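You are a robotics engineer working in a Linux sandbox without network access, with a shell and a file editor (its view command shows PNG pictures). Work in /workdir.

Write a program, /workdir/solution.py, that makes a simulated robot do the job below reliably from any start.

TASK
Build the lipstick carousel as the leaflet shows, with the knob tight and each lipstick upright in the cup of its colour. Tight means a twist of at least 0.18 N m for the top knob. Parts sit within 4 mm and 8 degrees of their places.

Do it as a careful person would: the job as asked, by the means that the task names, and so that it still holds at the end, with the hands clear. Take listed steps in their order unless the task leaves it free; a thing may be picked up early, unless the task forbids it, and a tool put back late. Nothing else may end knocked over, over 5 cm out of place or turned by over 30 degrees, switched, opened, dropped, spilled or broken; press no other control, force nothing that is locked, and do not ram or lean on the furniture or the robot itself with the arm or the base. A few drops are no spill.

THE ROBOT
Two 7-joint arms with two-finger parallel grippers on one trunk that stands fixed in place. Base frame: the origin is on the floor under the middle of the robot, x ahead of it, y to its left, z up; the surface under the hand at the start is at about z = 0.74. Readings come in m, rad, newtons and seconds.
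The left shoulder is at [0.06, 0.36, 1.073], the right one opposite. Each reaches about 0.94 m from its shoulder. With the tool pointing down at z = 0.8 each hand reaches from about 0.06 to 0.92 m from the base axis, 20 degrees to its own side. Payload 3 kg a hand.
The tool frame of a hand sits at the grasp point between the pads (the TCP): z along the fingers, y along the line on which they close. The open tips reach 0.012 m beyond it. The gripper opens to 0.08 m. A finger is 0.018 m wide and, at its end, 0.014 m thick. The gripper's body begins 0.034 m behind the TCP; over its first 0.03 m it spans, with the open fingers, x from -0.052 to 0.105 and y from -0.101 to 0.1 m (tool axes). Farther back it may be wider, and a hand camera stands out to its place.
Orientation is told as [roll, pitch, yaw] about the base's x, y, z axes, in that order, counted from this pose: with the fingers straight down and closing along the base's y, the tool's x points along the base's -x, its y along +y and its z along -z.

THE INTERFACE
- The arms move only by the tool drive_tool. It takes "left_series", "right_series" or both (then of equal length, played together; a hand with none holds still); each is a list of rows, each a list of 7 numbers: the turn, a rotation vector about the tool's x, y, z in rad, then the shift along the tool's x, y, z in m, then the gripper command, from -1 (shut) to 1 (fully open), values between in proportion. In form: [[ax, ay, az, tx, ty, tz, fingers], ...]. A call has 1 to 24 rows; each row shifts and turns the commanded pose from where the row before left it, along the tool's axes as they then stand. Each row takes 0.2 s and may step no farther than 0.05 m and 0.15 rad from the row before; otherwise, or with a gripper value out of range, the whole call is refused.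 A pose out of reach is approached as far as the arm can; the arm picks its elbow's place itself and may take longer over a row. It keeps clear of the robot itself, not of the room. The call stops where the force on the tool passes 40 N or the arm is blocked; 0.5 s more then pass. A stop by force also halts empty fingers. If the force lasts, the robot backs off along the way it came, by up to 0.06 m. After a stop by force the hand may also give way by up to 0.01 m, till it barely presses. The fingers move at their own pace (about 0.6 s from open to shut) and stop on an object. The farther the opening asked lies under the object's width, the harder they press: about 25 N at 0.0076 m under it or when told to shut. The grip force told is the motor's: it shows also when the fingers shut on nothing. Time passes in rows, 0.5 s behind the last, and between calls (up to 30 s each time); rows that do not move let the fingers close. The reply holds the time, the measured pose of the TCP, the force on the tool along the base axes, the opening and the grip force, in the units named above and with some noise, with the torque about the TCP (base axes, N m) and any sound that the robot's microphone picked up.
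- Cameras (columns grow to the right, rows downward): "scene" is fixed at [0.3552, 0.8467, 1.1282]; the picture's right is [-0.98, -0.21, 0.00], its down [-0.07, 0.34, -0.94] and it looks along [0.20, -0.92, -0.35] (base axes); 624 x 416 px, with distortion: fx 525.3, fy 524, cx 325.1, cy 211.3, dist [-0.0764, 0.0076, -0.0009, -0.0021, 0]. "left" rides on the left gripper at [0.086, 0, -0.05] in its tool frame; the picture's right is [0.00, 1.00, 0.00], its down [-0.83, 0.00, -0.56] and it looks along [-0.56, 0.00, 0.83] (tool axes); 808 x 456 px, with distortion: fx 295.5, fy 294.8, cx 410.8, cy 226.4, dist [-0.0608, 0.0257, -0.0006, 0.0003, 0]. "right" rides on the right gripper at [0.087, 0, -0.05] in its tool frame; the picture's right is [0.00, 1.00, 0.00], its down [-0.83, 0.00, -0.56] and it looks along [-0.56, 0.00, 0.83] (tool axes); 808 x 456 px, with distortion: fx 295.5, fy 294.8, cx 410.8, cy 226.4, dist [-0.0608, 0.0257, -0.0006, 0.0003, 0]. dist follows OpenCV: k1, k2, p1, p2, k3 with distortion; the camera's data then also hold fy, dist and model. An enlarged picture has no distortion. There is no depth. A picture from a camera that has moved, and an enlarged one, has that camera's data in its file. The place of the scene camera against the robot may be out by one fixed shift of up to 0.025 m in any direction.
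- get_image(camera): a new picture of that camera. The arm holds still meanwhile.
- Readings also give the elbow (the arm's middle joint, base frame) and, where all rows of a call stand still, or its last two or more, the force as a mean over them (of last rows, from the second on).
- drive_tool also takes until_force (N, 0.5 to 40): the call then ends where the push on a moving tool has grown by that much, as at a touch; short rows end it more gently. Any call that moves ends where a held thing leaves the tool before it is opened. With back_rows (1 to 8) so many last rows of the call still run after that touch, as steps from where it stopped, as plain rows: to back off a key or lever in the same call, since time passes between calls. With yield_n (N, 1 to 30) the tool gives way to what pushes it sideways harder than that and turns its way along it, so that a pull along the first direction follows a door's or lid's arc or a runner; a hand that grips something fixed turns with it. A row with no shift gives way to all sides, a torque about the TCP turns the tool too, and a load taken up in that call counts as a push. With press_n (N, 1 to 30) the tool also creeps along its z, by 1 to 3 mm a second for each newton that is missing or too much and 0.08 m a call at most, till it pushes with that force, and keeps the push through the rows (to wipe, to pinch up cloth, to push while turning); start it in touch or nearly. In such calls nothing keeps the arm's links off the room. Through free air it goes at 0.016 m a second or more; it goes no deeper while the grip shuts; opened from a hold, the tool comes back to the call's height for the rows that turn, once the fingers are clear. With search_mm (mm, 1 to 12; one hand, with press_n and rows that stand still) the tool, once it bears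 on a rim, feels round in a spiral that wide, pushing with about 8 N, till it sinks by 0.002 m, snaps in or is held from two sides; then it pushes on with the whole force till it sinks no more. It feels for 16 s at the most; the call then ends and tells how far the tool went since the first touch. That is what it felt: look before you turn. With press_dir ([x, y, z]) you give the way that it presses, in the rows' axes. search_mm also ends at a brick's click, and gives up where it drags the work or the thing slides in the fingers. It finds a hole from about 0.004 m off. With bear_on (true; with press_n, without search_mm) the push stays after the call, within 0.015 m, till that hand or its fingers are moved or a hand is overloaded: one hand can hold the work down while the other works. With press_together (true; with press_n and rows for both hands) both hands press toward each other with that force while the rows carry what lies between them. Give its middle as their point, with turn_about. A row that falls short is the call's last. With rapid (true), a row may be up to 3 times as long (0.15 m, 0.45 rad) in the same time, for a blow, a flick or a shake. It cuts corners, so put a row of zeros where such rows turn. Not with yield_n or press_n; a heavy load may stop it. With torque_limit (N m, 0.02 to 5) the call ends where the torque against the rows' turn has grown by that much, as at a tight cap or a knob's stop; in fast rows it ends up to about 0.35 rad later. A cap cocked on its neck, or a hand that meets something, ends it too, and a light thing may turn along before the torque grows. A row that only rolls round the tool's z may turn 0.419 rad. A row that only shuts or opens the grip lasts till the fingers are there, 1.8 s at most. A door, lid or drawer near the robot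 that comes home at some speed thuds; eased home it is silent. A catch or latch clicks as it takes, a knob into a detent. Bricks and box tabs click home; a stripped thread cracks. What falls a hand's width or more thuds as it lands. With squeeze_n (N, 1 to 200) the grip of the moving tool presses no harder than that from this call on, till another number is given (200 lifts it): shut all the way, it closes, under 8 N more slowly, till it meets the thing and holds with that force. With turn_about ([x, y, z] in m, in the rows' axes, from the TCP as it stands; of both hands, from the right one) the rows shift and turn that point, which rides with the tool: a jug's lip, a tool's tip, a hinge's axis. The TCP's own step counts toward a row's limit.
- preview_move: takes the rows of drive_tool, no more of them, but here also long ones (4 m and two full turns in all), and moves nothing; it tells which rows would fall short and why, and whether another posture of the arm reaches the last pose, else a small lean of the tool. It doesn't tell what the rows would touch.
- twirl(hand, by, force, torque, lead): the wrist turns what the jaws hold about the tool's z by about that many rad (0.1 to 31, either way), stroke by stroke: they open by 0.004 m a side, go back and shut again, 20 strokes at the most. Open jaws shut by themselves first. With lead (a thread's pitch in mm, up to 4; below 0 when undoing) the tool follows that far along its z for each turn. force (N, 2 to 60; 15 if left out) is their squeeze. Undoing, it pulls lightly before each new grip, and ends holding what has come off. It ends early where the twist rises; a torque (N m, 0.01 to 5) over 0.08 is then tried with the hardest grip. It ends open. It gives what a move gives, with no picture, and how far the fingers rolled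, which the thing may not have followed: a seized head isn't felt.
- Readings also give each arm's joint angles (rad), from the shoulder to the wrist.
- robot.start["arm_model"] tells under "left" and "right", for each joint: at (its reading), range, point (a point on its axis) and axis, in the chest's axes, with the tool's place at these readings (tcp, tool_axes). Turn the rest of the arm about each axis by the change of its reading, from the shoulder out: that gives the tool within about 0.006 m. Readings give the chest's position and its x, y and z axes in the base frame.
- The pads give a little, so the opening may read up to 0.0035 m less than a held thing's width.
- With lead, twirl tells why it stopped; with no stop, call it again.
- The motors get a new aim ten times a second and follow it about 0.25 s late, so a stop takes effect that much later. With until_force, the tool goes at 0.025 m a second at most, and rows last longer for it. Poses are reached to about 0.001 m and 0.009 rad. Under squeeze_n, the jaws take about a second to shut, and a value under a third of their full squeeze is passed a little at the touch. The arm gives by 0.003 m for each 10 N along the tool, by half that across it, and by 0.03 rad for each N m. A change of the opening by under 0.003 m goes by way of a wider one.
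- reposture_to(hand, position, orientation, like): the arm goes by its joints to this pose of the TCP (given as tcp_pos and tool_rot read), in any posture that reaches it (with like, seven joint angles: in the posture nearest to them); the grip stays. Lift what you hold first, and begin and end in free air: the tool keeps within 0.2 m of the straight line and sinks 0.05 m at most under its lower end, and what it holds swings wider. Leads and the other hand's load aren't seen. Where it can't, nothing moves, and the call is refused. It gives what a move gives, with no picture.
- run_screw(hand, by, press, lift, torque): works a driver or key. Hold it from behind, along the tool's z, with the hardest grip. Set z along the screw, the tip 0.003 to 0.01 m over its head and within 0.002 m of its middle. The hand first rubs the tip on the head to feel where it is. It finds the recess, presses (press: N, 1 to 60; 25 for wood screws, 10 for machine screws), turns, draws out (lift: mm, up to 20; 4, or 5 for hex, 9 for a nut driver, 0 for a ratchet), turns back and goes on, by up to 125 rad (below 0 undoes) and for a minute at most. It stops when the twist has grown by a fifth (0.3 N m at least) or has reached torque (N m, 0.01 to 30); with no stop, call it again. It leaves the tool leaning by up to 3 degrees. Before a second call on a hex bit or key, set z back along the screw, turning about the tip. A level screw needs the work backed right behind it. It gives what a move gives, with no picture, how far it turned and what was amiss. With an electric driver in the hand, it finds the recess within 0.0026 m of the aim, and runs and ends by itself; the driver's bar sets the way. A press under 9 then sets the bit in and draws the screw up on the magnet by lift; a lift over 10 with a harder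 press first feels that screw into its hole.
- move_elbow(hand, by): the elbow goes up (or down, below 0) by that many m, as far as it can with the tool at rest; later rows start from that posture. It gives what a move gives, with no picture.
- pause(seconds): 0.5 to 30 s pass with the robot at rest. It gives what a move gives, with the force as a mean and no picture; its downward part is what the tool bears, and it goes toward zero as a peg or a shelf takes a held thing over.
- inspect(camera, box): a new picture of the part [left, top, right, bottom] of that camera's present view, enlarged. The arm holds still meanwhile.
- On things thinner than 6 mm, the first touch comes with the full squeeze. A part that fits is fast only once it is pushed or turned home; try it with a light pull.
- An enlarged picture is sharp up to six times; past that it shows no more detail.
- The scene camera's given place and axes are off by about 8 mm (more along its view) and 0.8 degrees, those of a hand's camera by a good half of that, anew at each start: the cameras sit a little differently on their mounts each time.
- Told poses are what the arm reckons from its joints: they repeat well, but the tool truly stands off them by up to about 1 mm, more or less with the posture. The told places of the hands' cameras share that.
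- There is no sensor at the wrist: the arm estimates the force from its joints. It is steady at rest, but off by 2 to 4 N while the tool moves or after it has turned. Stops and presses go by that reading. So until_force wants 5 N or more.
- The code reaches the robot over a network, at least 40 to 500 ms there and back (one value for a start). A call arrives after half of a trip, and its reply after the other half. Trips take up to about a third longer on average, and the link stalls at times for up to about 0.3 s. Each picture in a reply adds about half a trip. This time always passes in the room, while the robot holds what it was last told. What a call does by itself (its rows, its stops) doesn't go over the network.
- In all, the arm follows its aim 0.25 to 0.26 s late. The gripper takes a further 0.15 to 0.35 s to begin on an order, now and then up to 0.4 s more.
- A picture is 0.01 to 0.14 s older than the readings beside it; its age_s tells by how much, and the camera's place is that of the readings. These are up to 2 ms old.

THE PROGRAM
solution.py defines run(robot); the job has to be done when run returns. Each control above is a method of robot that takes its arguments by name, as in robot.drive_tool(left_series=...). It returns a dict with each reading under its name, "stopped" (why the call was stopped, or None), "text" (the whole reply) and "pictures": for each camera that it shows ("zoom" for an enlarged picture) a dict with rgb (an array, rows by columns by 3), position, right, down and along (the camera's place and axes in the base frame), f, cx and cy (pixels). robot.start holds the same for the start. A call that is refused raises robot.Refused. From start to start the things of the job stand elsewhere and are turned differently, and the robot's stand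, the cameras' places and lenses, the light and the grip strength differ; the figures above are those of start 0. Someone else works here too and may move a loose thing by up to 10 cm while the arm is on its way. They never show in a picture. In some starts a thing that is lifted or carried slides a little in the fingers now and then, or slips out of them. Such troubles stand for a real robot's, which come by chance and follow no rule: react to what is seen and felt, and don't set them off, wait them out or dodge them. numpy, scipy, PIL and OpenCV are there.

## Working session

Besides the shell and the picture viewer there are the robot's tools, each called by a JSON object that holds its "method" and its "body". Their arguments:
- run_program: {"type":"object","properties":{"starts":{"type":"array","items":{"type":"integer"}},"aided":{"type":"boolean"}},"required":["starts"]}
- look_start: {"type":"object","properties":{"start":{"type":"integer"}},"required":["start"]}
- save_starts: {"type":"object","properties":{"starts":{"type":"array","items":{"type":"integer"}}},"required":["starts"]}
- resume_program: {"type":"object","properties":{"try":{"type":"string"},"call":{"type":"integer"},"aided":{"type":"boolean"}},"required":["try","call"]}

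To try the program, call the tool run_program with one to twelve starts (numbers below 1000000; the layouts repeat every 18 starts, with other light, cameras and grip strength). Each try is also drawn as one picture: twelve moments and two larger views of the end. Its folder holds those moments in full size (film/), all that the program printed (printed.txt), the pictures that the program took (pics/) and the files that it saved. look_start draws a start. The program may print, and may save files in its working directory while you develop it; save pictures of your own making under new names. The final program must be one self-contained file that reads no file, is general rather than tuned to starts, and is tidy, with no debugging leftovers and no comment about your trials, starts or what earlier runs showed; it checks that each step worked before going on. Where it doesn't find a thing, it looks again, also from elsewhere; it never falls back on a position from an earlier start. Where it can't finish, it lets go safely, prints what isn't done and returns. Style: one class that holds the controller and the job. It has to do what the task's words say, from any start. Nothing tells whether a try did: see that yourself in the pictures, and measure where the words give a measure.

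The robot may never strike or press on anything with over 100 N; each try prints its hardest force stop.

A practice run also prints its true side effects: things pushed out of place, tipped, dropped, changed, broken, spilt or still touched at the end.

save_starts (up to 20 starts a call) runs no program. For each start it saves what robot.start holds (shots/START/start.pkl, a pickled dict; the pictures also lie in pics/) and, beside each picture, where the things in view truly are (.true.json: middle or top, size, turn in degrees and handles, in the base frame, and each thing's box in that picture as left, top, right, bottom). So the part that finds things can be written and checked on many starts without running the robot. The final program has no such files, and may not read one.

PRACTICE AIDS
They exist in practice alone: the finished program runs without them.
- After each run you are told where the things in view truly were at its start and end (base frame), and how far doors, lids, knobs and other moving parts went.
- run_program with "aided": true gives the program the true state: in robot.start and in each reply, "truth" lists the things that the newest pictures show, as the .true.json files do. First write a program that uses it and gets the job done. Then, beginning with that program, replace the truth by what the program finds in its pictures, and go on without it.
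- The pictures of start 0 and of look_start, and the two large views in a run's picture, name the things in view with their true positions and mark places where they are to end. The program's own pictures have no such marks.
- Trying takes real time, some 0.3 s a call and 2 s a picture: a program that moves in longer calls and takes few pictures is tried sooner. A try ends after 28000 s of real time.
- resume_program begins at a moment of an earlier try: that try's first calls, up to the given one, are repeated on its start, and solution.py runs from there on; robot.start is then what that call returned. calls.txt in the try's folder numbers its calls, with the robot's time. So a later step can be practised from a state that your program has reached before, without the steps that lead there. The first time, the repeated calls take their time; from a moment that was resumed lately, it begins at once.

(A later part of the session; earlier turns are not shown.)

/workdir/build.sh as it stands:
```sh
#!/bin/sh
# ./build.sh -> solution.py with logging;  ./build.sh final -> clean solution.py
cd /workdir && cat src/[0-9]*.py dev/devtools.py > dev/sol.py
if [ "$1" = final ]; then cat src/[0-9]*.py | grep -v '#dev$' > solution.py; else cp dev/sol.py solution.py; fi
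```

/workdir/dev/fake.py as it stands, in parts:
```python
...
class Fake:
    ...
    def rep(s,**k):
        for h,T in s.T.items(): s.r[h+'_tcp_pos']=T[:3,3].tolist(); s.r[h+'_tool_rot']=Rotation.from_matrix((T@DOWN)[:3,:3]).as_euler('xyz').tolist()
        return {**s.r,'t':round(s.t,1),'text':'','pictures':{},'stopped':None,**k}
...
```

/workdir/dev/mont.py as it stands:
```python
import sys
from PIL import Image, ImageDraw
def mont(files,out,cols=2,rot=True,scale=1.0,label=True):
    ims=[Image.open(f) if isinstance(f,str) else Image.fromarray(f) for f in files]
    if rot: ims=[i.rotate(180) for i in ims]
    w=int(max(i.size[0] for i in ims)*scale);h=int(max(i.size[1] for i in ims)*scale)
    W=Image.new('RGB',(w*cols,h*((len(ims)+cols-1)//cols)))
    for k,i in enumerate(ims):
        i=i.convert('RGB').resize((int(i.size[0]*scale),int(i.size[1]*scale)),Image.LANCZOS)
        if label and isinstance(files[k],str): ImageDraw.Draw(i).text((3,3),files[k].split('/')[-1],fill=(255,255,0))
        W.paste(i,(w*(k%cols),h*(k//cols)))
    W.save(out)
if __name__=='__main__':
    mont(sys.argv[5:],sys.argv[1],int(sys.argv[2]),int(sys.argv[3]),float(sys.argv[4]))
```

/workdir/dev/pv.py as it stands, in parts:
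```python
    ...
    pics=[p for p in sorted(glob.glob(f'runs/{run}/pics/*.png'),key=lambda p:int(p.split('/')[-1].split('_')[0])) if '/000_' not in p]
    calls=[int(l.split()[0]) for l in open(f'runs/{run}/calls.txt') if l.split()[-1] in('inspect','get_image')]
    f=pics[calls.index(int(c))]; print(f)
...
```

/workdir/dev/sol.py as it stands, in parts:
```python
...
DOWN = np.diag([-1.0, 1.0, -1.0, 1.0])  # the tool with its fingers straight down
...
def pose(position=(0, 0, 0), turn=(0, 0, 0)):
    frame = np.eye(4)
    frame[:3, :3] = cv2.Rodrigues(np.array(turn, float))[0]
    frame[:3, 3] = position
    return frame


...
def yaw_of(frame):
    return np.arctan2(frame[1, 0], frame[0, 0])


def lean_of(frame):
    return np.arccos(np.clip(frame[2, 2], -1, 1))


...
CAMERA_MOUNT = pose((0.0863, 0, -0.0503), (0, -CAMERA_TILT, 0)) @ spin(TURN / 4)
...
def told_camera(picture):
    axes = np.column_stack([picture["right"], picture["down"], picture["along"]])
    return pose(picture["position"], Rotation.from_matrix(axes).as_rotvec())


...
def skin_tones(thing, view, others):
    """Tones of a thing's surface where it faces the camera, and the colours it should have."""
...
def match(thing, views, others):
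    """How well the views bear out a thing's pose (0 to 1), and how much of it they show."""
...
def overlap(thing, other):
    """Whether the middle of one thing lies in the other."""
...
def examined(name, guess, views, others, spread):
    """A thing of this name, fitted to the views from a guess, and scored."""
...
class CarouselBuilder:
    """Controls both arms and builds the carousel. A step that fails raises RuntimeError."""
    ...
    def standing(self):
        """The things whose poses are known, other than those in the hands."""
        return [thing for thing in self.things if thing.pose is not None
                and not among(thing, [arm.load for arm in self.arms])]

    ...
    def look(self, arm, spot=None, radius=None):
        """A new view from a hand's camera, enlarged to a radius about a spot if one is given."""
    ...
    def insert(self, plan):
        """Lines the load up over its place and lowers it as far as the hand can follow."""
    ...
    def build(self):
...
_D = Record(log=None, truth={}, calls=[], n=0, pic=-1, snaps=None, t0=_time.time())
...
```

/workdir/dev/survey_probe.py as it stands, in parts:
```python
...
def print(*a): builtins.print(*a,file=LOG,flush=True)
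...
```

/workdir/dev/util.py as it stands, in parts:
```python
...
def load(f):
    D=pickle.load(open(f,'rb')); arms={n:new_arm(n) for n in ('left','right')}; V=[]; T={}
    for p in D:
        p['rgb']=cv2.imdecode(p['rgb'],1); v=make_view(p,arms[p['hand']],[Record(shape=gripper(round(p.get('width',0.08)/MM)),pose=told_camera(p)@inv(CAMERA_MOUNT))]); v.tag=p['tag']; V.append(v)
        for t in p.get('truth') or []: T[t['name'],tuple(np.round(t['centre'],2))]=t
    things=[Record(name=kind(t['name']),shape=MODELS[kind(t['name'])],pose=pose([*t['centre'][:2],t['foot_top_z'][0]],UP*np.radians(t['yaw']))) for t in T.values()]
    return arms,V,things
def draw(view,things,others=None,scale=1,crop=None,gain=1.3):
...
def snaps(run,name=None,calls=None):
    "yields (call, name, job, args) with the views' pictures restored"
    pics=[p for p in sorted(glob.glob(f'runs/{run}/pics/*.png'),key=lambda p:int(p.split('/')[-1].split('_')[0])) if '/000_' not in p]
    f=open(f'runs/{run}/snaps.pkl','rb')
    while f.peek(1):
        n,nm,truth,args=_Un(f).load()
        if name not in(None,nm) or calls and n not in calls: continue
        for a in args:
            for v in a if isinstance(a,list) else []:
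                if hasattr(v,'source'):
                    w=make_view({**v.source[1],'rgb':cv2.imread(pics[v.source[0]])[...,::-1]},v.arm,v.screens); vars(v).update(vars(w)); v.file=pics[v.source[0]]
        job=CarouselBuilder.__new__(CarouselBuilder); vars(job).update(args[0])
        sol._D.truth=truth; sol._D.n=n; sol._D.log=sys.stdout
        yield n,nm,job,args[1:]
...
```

View /workdir/runs/033_start303/film.png

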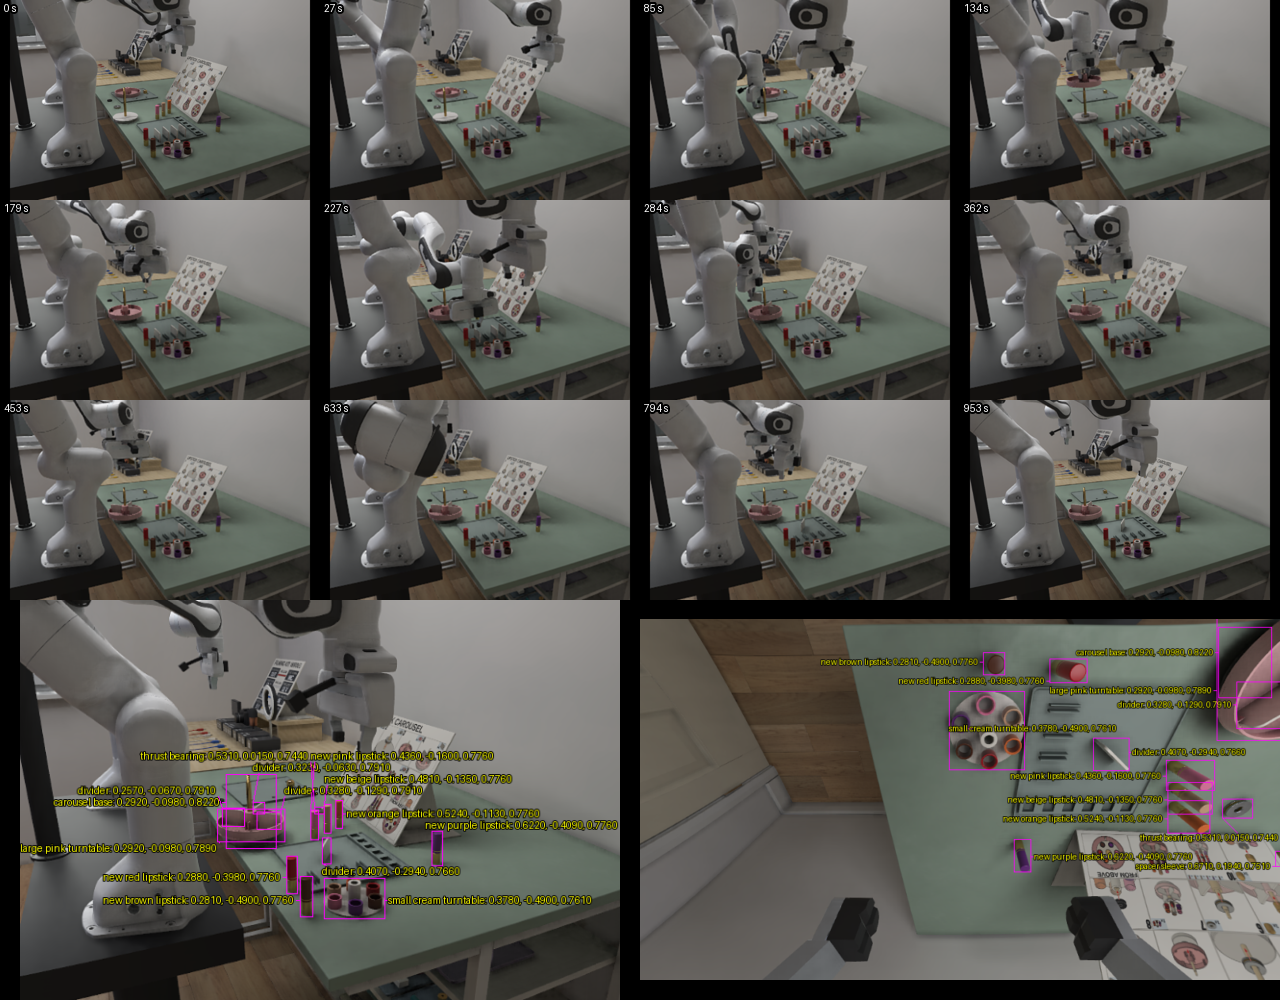

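```bash
cd /workdir && sed -n 120,168p src/35_plan.py; cat dev/devtools.py | head -70; cat dev/fake.py
```

```text
    """Costs and openings with which the fingers may come down, and how the tool stands off:
    a squat part in a tight corner can be swept in by one finger as they shut.
    """
    sweeps = [(3 + abs(share), 0.08, pose((0, share * (0.037 - grip.width / 2), 0)))
              for share in (-1, -0.5, 0.5, 1) if is_squat(thing)]
    return [(0, grip.width + 0.014, np.eye(4)), (0.5, grip.width + 0.008, np.eye(4)), *sweeps]


def release_opening(grip):
    return grip.width + 0.007


def fall_height(heights, arm, tool, grip):
    """How far above its seat a thing has to be let go for the hand to keep clear."""
    opening = release_opening(grip)
    return max(intrusion(heights, arm, tool, opening) > 0 and
               intrusion(heights, arm, tool, opening, 3), 0)


def cheapest(options):
    """Each option yields its costs one by one and returns a plan; only the leading one is
    worked on. The result's cost is infinite where no option is possible.
    """
    queue = [(0, number, option) for number, option in enumerate(options)]
    while queue and queue[0][0] < np.inf:
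        cost, number, option = heappop(queue)
        try:
            heappush(queue, (cost + next(option), number, option))
        except StopIteration as end:
            return Record(cost=cost, **end.value)
    return Record(cost=np.inf)


def free_spot(thing, others, bare):
    """A bare spot on the table, with room for a hand and in easy reach. A thing that stands
    there already is given one nearer the middle, where the other arm reaches it too.
    """
    spots = np.array(list(product(*(spaced(*limits, 0.01) for limits in WORK_AREA))))
    heights = relief(others) - TABLE
    room = [cv2.distanceTransform(np.uint8(heights < level), cv2.DIST_L2, 3)[cells(spots)] / need
            for level, need in ((0, 70), (0.04, 130), (0.1, 220))]
    room.append(sample(cv2.distanceTransform(np.uint8(bare), cv2.DIST_L2, 3),
                       (spots - WORK_AREA[:, 0]) / GRID)[:, 0] * GRID / 0.05)
    room = np.min(room, axis=0).clip(max=1)
    handy = (0.55, np.copysign(0.3, thing.pose[1, 3]))
    spot = spots[np.argmax(room - 0.6 * norm(spots - handy, axis=1))]
    if norm(spot - thing.pose[:2, 3]) < 0.05 and not is_lying(thing):
        spot = spots[np.argmax(room - 2 * norm(spots - (0.45, 0), axis=1))]
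    return pose((*spot, TABLE))


import pickle as _pickle, time as _time
np.set_printoptions(suppress=True, precision=1, linewidth=250, legacy='1.25')
_D = Record(log=None, truth={}, calls=[], n=0, pic=-1, snaps=None, t0=_time.time())
def DEBUG(*a): pass
def _fmt(a):
    if isinstance(a, (float, np.floating)): return f'{a:.4g}'
    if isinstance(a, np.ndarray) and a.size and abs(a).max() < 1.3 and a.size == 3 and a[2] > 0.7 and a[0] > 0.2: return '[' + ' '.join(f'{x:.4f}' for x in a) + ']'
    if isinstance(a, (list, tuple)): return '(' + ' '.join(map(_fmt, a)) + ')'
    return str(a)
def LOG(*a):
    if _D.log is None: _D.log = open('log.txt', 'w')
    print(_D.n, *map(_fmt, a), file=_D.log, flush=True)
def _kind(n):
    n = n.replace('new ', '')
    return {'carousel base': 'base', 'black collar': 'washer', 'top knob': 'knob', 'thrust bearing': 'bearing', 'large pink turntable': 'large turntable', 'spacer sleeve': 'sleeve', 'small cream turntable': 'small turntable'}.get(n, n)
def SHOW(tag, thing, views, job):
    if thing.pose is None: return LOG(tag, thing.name, 'MISSING')
    out = ' '.join('%.2f/%.2f/%.2f' % (m.edge, m.colour, m.shown) for m in [match(thing, v, job.standing()) for v in ([[v] for v in views] if len(views) < 5 else [views])])
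    mid = carried(thing.pose, thing.shape.middle)
    c = [t for t in _D.truth if _kind(t['name']) == thing.name]
    if c:
        t = min(c, key=lambda t: norm(mid - t['centre']))
        out += f" err {(mid - t['centre']) * 1000} tilt {t.get('tilt')}" + (f" yaw {np.degrees(wrapped(yaw_of(thing.pose) - np.radians(t['yaw']), thing.shape.period)):.1f}" if thing.shape.period else '')
    LOG(tag, thing.name, thing.pose[:3, 3], f'{np.degrees(yaw_of(thing.pose)):.1f}' if thing.shape.period else '', f'lean {np.degrees(lean_of(thing.pose)):.0f}' if lean_of(thing.pose) > 0.03 else '', out)
class RECORD:
    def __init__(s, robot):
        s.robot, s.start, s.Refused = robot, robot.start, robot.Refused
        s.recent = []
    def __getattr__(s, name):
        def call(**args):
            r = getattr(s.robot, name)(**args); _D.n += 1
            if _D.n > 1100 or _time.time() - _D.t0 > 4200: raise SystemExit('watchdog')
            if r.get('pictures'):
                _D.pic += 1
                s.recent = (s.recent if _D.n < 32 else s.recent[-1:]) + [r.get('truth') or []]
                _D.truth = list({(t['name'], tuple(np.round(t['centre'], 1)) if 'divider' not in t['name'] else tuple(t['centre'])): t for l in s.recent for t in l}.values())
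            extra = [l for l in r['text'].split('\n') if l and not l.startswith(('every row', 'stops so far', 'left_', 'right_', 'chest', 't:', 'left joints', 'right joints'))]
            if extra and not r.get('pictures'): LOG('    TEXT', name, r.get('t'), ' | '.join(extra)[:400])
            return r
        return call
def PEEK(job, arm):
    if not _D.truth: return ''
    job.look(arm, job.base.pose[:3, 3] + 0.165 * UP, 0.02)
    return [(t['name'][:8], t['centre'], t['yaw']) for t in job.robot.recent[-1] if t['name'] in ('top knob', 'carousel base')]
def TAG(view, picture):
    view.source = _D.pic, {k: v for k, v in picture.items() if k != 'rgb'}
    return view
class _Snap(_pickle.Pickler):
    def persistent_id(s, o):
        if isinstance(o, RECORD): return ('robot',)
        if isinstance(o, np.ndarray) and o.size > 50000: return ('big',)
        if isinstance(o, Record) and hasattr(o, 'cloud'):
            for n, m in MODELS.items():
                if m is o: return ('model', n)
            return ('gripper', round(2000 * (abs(o.boxes[0, 1]) - o.boxes[0, 4])))
def SNAP(name, job, *args):
    if _D.pic < 0: return
    if _D.snaps is None: _D.snaps = open('snaps.pkl', 'wb')
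    _Snap(_D.snaps).dump((_D.n, name, _D.truth, (vars(job), *args))); _D.snaps.flush()
def MISALIGN(job, arm): pass
"kinematic stand-in that checks the program's flow; vision is stubbed with stored poses"
from util import *
det=pickle.load(open('my/det.pkl','rb'))
class Fake:
    replaying=True
    class Refused(Exception): pass
    def __init__(s):
        s.start=pickle.load(open('shots/0/start.pkl','rb')); s.r=dict(s.start); s.t=0; s.pics=0
        s.T={h:pose(s.r[h+'_tcp_pos'],Rotation.from_euler('xyz',s.r[h+'_tool_rot']).as_rotvec())@DOWN for h in('left','right')}
    def rep(s,**k):
        for h,T in s.T.items(): s.r[h+'_tcp_pos']=T[:3,3].tolist(); s.r[h+'_tool_rot']=Rotation.from_matrix((T@DOWN)[:3,:3]).as_euler('xyz').tolist()
        return {**s.r,'t':round(s.t,1),'text':'','pictures':{},'stopped':None,**k}
    def drive_tool(s,**k):
        json.dumps(k)
        for h in s.T:
            rows=k.get(h+'_series')
            if rows is None: continue
            assert 1<=len(rows)<=24,len(rows)
            for r in rows:
                roll=norm(r[:2])+norm(r[3:6])==0
                assert norm(r[:3])<=(0.419 if roll else 0.15) and norm(r[3:6])<=0.05 and abs(r[6])<=1,r
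                s.T[h]=s.T[h]@pose(r[3:6],r[:3]); s.t+=.2
            w=(r[6]+1)*.04
            if w==0 and s.r[h+'_grip_force']<5: s.r[h+'_grip_width']=grip_on(s.job.step.thing).width
            elif w: s.r[h+'_grip_width']=w
            s.r[h+'_grip_force']=25*(w==0)
        s.t+=.7; s.tw=0.3*('press_n' in k)
        return s.rep(left_wrist_torque=[0,0,s.tw],right_wrist_torque=[0,0,s.tw])
    def preview_move(s,**k):
        rows=np.array(list(k.values())[0]); assert len(rows)<=24 and norm(rows[:,:3],axis=1).sum()<12 and norm(rows[:,3:6],axis=1).sum()<4; s.t+=.3; return s.rep()
    def reposture_to(s,**k): json.dumps(k); s.T[k['hand']]=pose(k['position'])@DOWN; return s.rep()
    def move_elbow(s,**k): return s.rep()
    def pause(s,seconds): s.t+=seconds; return s.rep(left_wrist_torque=[0,0,s.tw],right_wrist_torque=[0,0,s.tw])
    def pic(s,c):
        C=s.T[c]@CAMERA_MOUNT; s.pics+=1; return {**s.start['pictures'][c],'position':C[:3,3],'right':C[:3,0],'down':C[:3,1],'along':C[:3,2]}
    def get_image(s,camera): return s.rep(pictures={camera:s.pic(camera)})
    def inspect(s,camera,box): json.dumps(box); assert 0<=box[0]<box[2]<=808 and 0<=box[1]<box[3]<=456,box; return s.rep(pictures={'zoom':s.pic(camera)})
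def one(f):
    robot=Fake(); robot.job=job=CarouselBuilder(robot); T=det[f][1]
    P={id(t):(p if p is not None else pose((0.925,0.333,0.74))) for t,(n,p) in zip(job.things,T)}
    def search(wanted,*a,**k):
        for t in wanted:
            if id(t) in P: t.pose=P[id(t)].copy()
    lose=job.lose
    def lose2(t): P[id(t)]=raised(t.pose,.003); lose(t)
    job.lose=lose2
    arms,V,TR=load(f)
    for n in arms: vars(arms[n]).update(vars(det[f][0][n]))
    sol.evidence_maps=lambda v,o,a: evidence_maps(V,o,a)
    sol.search=search; sol.fit=sol.turn_to_fit=sol.SHOW=lambda *a,**k:None; sol.match=lambda *a:Record(score=1,shown=1,edge=1,colour=1)
    out=[]
    sol.LOG=lambda *a: out.append(' '.join(map(sol._fmt,a))) if a[0] in('==','SETBACK','corner','  swing') else None
    t0=time.time(); job.build(); print(f'--- layout {num(f)%18} t={robot.t:.0f} pics={robot.pics} cpu={time.time()-t0:.0f}\n'+'\n'.join(l for l in out if len(sys.argv)==2 or 'ASIDE' in l or l[0]=='c' and float(l.split()[-1])>6 or l[0]=='=' and float(l.split('t ')[-1].split()[0])>4.5 or 'SETB' in l),flush=True)
if __name__=='__main__':
    from multiprocessing import Pool
    Pool(2).map(one,[f for f in FILES if len(sys.argv)<2 or str(num(f)%18) in sys.argv],1)
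```

```bash
cd /workdir && cat > dev/replay.py <<'E'
"python replay.py RUN LASTPIC: runs the program on recorded pictures"
from util import *
from fake import Fake
class Replay(Fake):
    def __init__(s,run,last):
        super().__init__()
        s.files=[p for p in sorted(glob.glob(f'runs/{run}/pics/*.png'),key=lambda p:int(p.split('/')[-1].split('_')[0])) if '/000_' not in p]
        s.calls=[int(l.split()[0]) for l in open(f'runs/{run}/calls.txt') if l.split()[-1] in('inspect','get_image')]
        s.k=0; s.last=last
        s.start=dict(s.start,pictures={h:s.read(f'runs/{run}/pics/000_{h}.png') for h in s.T})
        for h in s.T: s.T[h]=told_camera(s.start['pictures'][h])@inv(CAMERA_MOUNT)
        s.start.update({k:v for k,v in s.rep().items() if k!='pictures'})
    def read(s,f): return dict(json.load(open(f[:-3]+'json')),rgb=cv2.imread(f)[...,::-1])
    def pic(s,c):
        if s.calls[s.k]>s.last: raise SystemExit
        p=s.read(s.files[s.k]); sol._D.n=s.calls[s.k]; s.k+=1; T=told_camera(p)@inv(CAMERA_MOUNT)
        if norm((T-s.T[c])[:3,3])>.02: print('DIVERGED',sol._D.n,c,s.T[c][:3,3],T[:3,3])
        s.T[c]=T; return p
def play(run,last):
    sol._D.log=sys.stdout
    r=Replay(run,last); r.job=job=CarouselBuilder(r); job.views=[]; look=job.look
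    def look2(*a): job.views.append(look(*a)); return job.views[-1]
    job.look=look2
    try: job.build()
    except SystemExit: pass
    return job
if __name__=='__main__': play(sys.argv[1],int(sys.argv[2]))
E
cat > dev/r291.py <<'E'
from replay import *
job=play('033_start291',40)
V=job.views
for views in (V[:12],V[12:15]):
    o=examined('sleeve',pose((0.79,0.414,0.74)),views,job.standing(),0.005); print(o.pose[:3,3],vars(match(o,views,job.standing())), [vars(match(o,[v],job.standing())) for v in views[:6]])
    print([ (t.name) for t in job.standing() if overlap(o,t)])
    for v in views[:6]: print(np.median(skin_tones(o,v,job.standing())[0],0) if len(skin_tones(o,v,job.standing())[0]) else None)
print([a.table_tone for a in job.arms])
mont([draw(v,[o],job.standing(),2,(o.pose[:3,3],400)) for v in (V[0],V[1],V[4],*V[12:15])],'my/a.png',3,False,1)
E
./build.sh; (timeout 170 python dev/replay.py 033_start303 172 2>&1 | grep -v -E "bias|settle|survey|watcher| track |pick" | cut -c1-170 > my/r303.txt &) ; timeout 170 python dev/r291.py 2>&1 | grep -v bias | cut -c1-600
python - <<'E'
import sys; sys.path.insert(0,'dev')
from util import *
run='033_start303'
F=[p for p in sorted(glob.glob(f'runs/{run}/pics/*.json'),key=lambda p:int(p.split('/')[-1].split('_')[0])) if '/000_' not in p]
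C=[l.split() for l in open(f'runs/{run}/calls.txt') if l.split()[-1] in('inspect','get_image')]
for f,c in zip(F,C):
    if 135<int(c[0])<275:
        T=told_camera(json.load(open(f)))@inv(CAMERA_MOUNT); print(c[0],c[1],f.split('/')[-1],T[:3,3],round(np.degrees(yaw_of(T@DOWN))),round(np.degrees(lean_of(T@DOWN))))
E
sed -n 140,200p runs/033_start303/calls.txt | tr '\n' ';' | sed 's/drive_tool/d/g'; cat my/r303.txt; grep -E "==|swing" runs/032_start267/log.txt | cut -c1-120
```

```text
26 survey leaflet [0.8132 0.1925 0.7415] -2.0  0.51/0.85/3.82
26 survey base [0.6397 0.0961 0.7400]   0.79/0.88/8.11
26 survey bearing [0.4850 0.2291 0.7400]   0.71/0.83/4.76
26 survey large turntable [0.6044 0.4320 0.7445] 0.6  0.61/0.93/5.99
26 survey divider [0.5450 -0.2291 0.7446] 90.3  0.69/0.89/6.92
26 survey sleeve MISSING
26 survey small turntable [0.6400 -0.1089 0.7451] -111.4  0.74/0.86/7.18
26 survey washer [0.8260 0.4982 0.7402]   0.77/0.67/5.06
26 survey knob [0.7925 0.4150 0.7407]   0.68/0.81/5.11
26 survey red lipstick [0.7978 -0.1506 0.7407]   0.75/0.91/6.03
26 survey orange lipstick [0.4660 -0.0488 0.7402]   0.73/0.85/7.32
26 survey beige lipstick [0.6579 -0.3165 0.7407]   0.65/0.96/6.44
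26 survey pink lipstick [0.4901 0.0863 0.7401]   0.69/0.93/7.07
26 survey purple lipstick [0.8203 -0.3428 0.7409]   0.75/0.92/3.67
26 survey brown lipstick [0.7806 -0.0752 0.7404]   0.71/0.89/8.01
26 survey bearing [0.4927 0.1478 0.7398]   0.74/0.76/5.00
26 survey divider [0.5829 -0.2292 0.7448] 90.0  0.70/0.85/6.67
26 survey divider [0.6209 -0.2293 0.7450] 90.1  0.64/0.87/6.03
26 survey divider [0.6589 -0.2295 0.7450] 90.0  0.54/0.90/6.06
26 arms (([ 5.811  2.648 -3.216] [ 0.021 -2.497  0.325] [-0.632 -0.75   0.204]) ([ 0.226 -0.764 -0.948] [3.879 5.179 6.864] [ 0.539  0.318 -0.185]))
32 found sleeve MISSING
38 found sleeve MISSING
[0.792 0.415 0.74 ] {'score': 0.5772673811685822, 'edge': 0.5921544635433353, 'colour': 0.9503509687340778, 'shown': 2.609090909090909} [{'score': 0.6769483605260069, 'edge': 0.720091408616429, 'colour': 0.8837630152702332, 'shown': 0.38181818181818183}, {'score': 0.6317076213024037, 'edge': 0.6748213744724064, 'colour': 0.8763035535812378, 'shown': 0.38181818181818183}, {'score': 0.6385835392271298, 'edge': 0.6700637535321478, 'colour': 0.908245359148298, 'shown': 0.35454545454545455}, {'score': 0.5591770189326, 'edge': 0.5875382568189506, 'colour': 0.9057875105312893, 'shown': 0.318181818181
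['knob']
[ 0.261 -0.005 -0.032]
[ 0.283 -0.008 -0.142]
[ 0.279 -0.019 -0.165]
[ 0.249 -0.013 -0.109]
[ 0.231  0.    -0.112]
[ 0.253 -0.01  -0.116]
[0.791 0.415 0.74 ] {'score': 0.7095085255831829, 'edge': 0.7476230057316828, 'colour': 0.9006372865508584, 'shown': 1.2272727272727273} [{'score': 0.6718446732960299, 'edge': 0.7130371278903068, 'colour': 0.8877965807914734, 'shown': 0.4090909090909091}, {'score': 0.7320438646561283, 'edge': 0.7946156817353511, 'colour': 0.8487112266676766, 'shown': 0.41818181818181815}, {'score': 0.5586717011949052, 'edge': 0.6093748842356522, 'colour': 0.8405126333236694, 'shown': 0.4}]
['knob']
[ 0.31  -0.034 -0.271]
[ 0.287 -0.004 -0.05 ]
[ 0.338 -0.033 -0.55 ]
[array([ 0.025, -0.097,  4.741], dtype=float32), array([ 0.024, -0.101,  4.789], dtype=float32)]
136 305.4 163_zoom.json [ 0.456 -0.392  0.889] 89 50
138 307.8 165_zoom.json [ 0.457 -0.393  0.811] 91 50
154 348.2 183_right.json [ 0.182 -0.079  1.005] -9 0
156 351.3 185_right.json [ 0.238 -0.146  1.02 ] 42 8
158 354.4 187_right.json [ 0.297 -0.17   1.02 ] 94 8
160 362.4 190_right.json [ 0.393 -0.289  0.98 ] -54 1
162 365.5 192_right.json [ 0.384 -0.377  0.993] -2 8
164 368.6 194_right.json [ 0.385 -0.463  0.979] 49 0
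170 386.7 201_zoom.json [ 0.457 -0.345  0.886] 90 55
172 389.2 203_zoom.json [ 0.457 -0.345  0.808] 90 55
190 439.8 223_right.json [ 0.183 -0.079  1.003] -9 1
193 444.5 226_right.json [ 0.237 -0.148  1.019] 42 9
196 448.9 229_right.json [ 0.297 -0.171  1.019] 93 9
199 458.3 233_right.json [ 0.392 -0.286  0.978] -53 0
201 461.4 235_right.json [ 0.385 -0.373  0.993] -2 9
203 464.6 237_right.json [ 0.387 -0.459  0.979] 50 0
209 482.2 244_zoom.json [ 0.455 -0.353  0.89 ] 89 55
211 484.6 246_zoom.json [ 0.456 -0.353  0.808] 89 55
230 537.8 267_right.json [ 0.185 -0.079  1.004] -10 0
233 542.5 270_right.json [ 0.237 -0.147  1.018] 42 8
235 545.7 272_right.json [ 0.297 -0.171  1.019] 94 8
238 555.3 275_right.json [ 0.392 -0.286  0.979] -53 0
240 558.4 277_right.json [ 0.384 -0.372  0.993] -2 8
242 561.5 279_right.json [ 0.386 -0.459  0.978] 50 0
248 579.7 286_zoom.json [ 0.455 -0.352  0.885] 88 55
250 582.9 288_zoom.json [ 0.456 -0.354  0.808] 89 55
271 640.1 311_right.json [ 0.184 -0.08   1.003] -9 1
274 644.8 314_right.json [ 0.236 -0.147  1.018] 42 8
140 312.1 s d;141 313.5 s d;142 315.4 s d;143 321.8 s d;144 324.1 s d;145 325.3 s move_elbow;146 331.0 s d;147 333.4 s d;148 335.0 s d;149 337.8 s d;150 339.4 s d;151 341.5 s d;152 347.1 s d;153 348.0 s d;154 348.2 s get_image;155 351.1 s d;156 351.3 s get_image;157 354.1 s d;158 354.4 s get_image;159 362.2 s d;160 362.4 s get_image;161 365.3 s d;162 365.5 s get_image;163 368.4 s d;164 368.6 s get_image;165 372.5 s move_elbow;166 375.1 s d;167 378.8 s d;168 384.3 s d;169 386.4 s d;170 386.7 s inspect;171 389.0 s d;172 389.2 s inspect;173 390.8 s d;174 393.5 s d;175 395.0 s d;176 396.9 s d;177 402.6 s d;178 405.1 s d;179 407.1 s d;180 411.2 s reposture_to;181 416.8 s d;182 418.3 s d;183 419.8 s d;184 423.1 s d;185 425.0 s d;186 427.1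 s d;187 432.6 s d;188 433.7 s d;189 439.6 s d;190 439.8 s get_image;191 441.6 s move_elbow;192 444.3 s d;193 444.5 s get_image;194 446.0 s move_elbow;195 448.7 s d;196 448.9 s get_image;197 452.9 s move_elbow;198 458.1 s d;199 458.3 s get_image;200 461.1 s d;33 == bearing 91.7 left 4.4 0.0536 (0.2942 -0.5972) [  0.   0. -60.] 
63 == large turntable 153.4 left 3.5 0.044 (0.2886 0.7583) [  0.    0.  -97.3] 
87 == divider 208.7 right 2.6 0.012 (0.3235 -0.9568) [ 6.   0.  89.9] 
112   swing 1.571 0.2296
116 == divider 268.9 right 2.3 0.018 (0.2851 -0.8947) [ 0.  0. 90.] 
131   swing 1.571 0.226
135 == divider 310.7 right 2.8 0.012 (0.2475 2.449) [  6.    0.  -89.7] 
157   swing 1.571 0.2238
161 == divider 374.3 left 4.4 0.018 (0.6716 -0.3863) [  6.    0.  -90.5] 
184 == sleeve 431.7 left 4.6 0.0376 (0.5538 0.5208) [  0.   0. -90.] 
208 == bearing 485.6 left 4.1 0.0536 (0.5068 -1.853) [ 0.  0. 25.] 
231 == small turntable 534.8 right 0.6 0.038 (0.2684 -0.2282) [ 0.  0. 36.] 
249 == washer 573.9 right 2.7 0.0436 (0.5525 -0.4536) [  0.   0. 140.] 
275 == knob 627.5 left 0.8 0.04 (0.4076 -0.5955) [  0.   0. -20.] 
```

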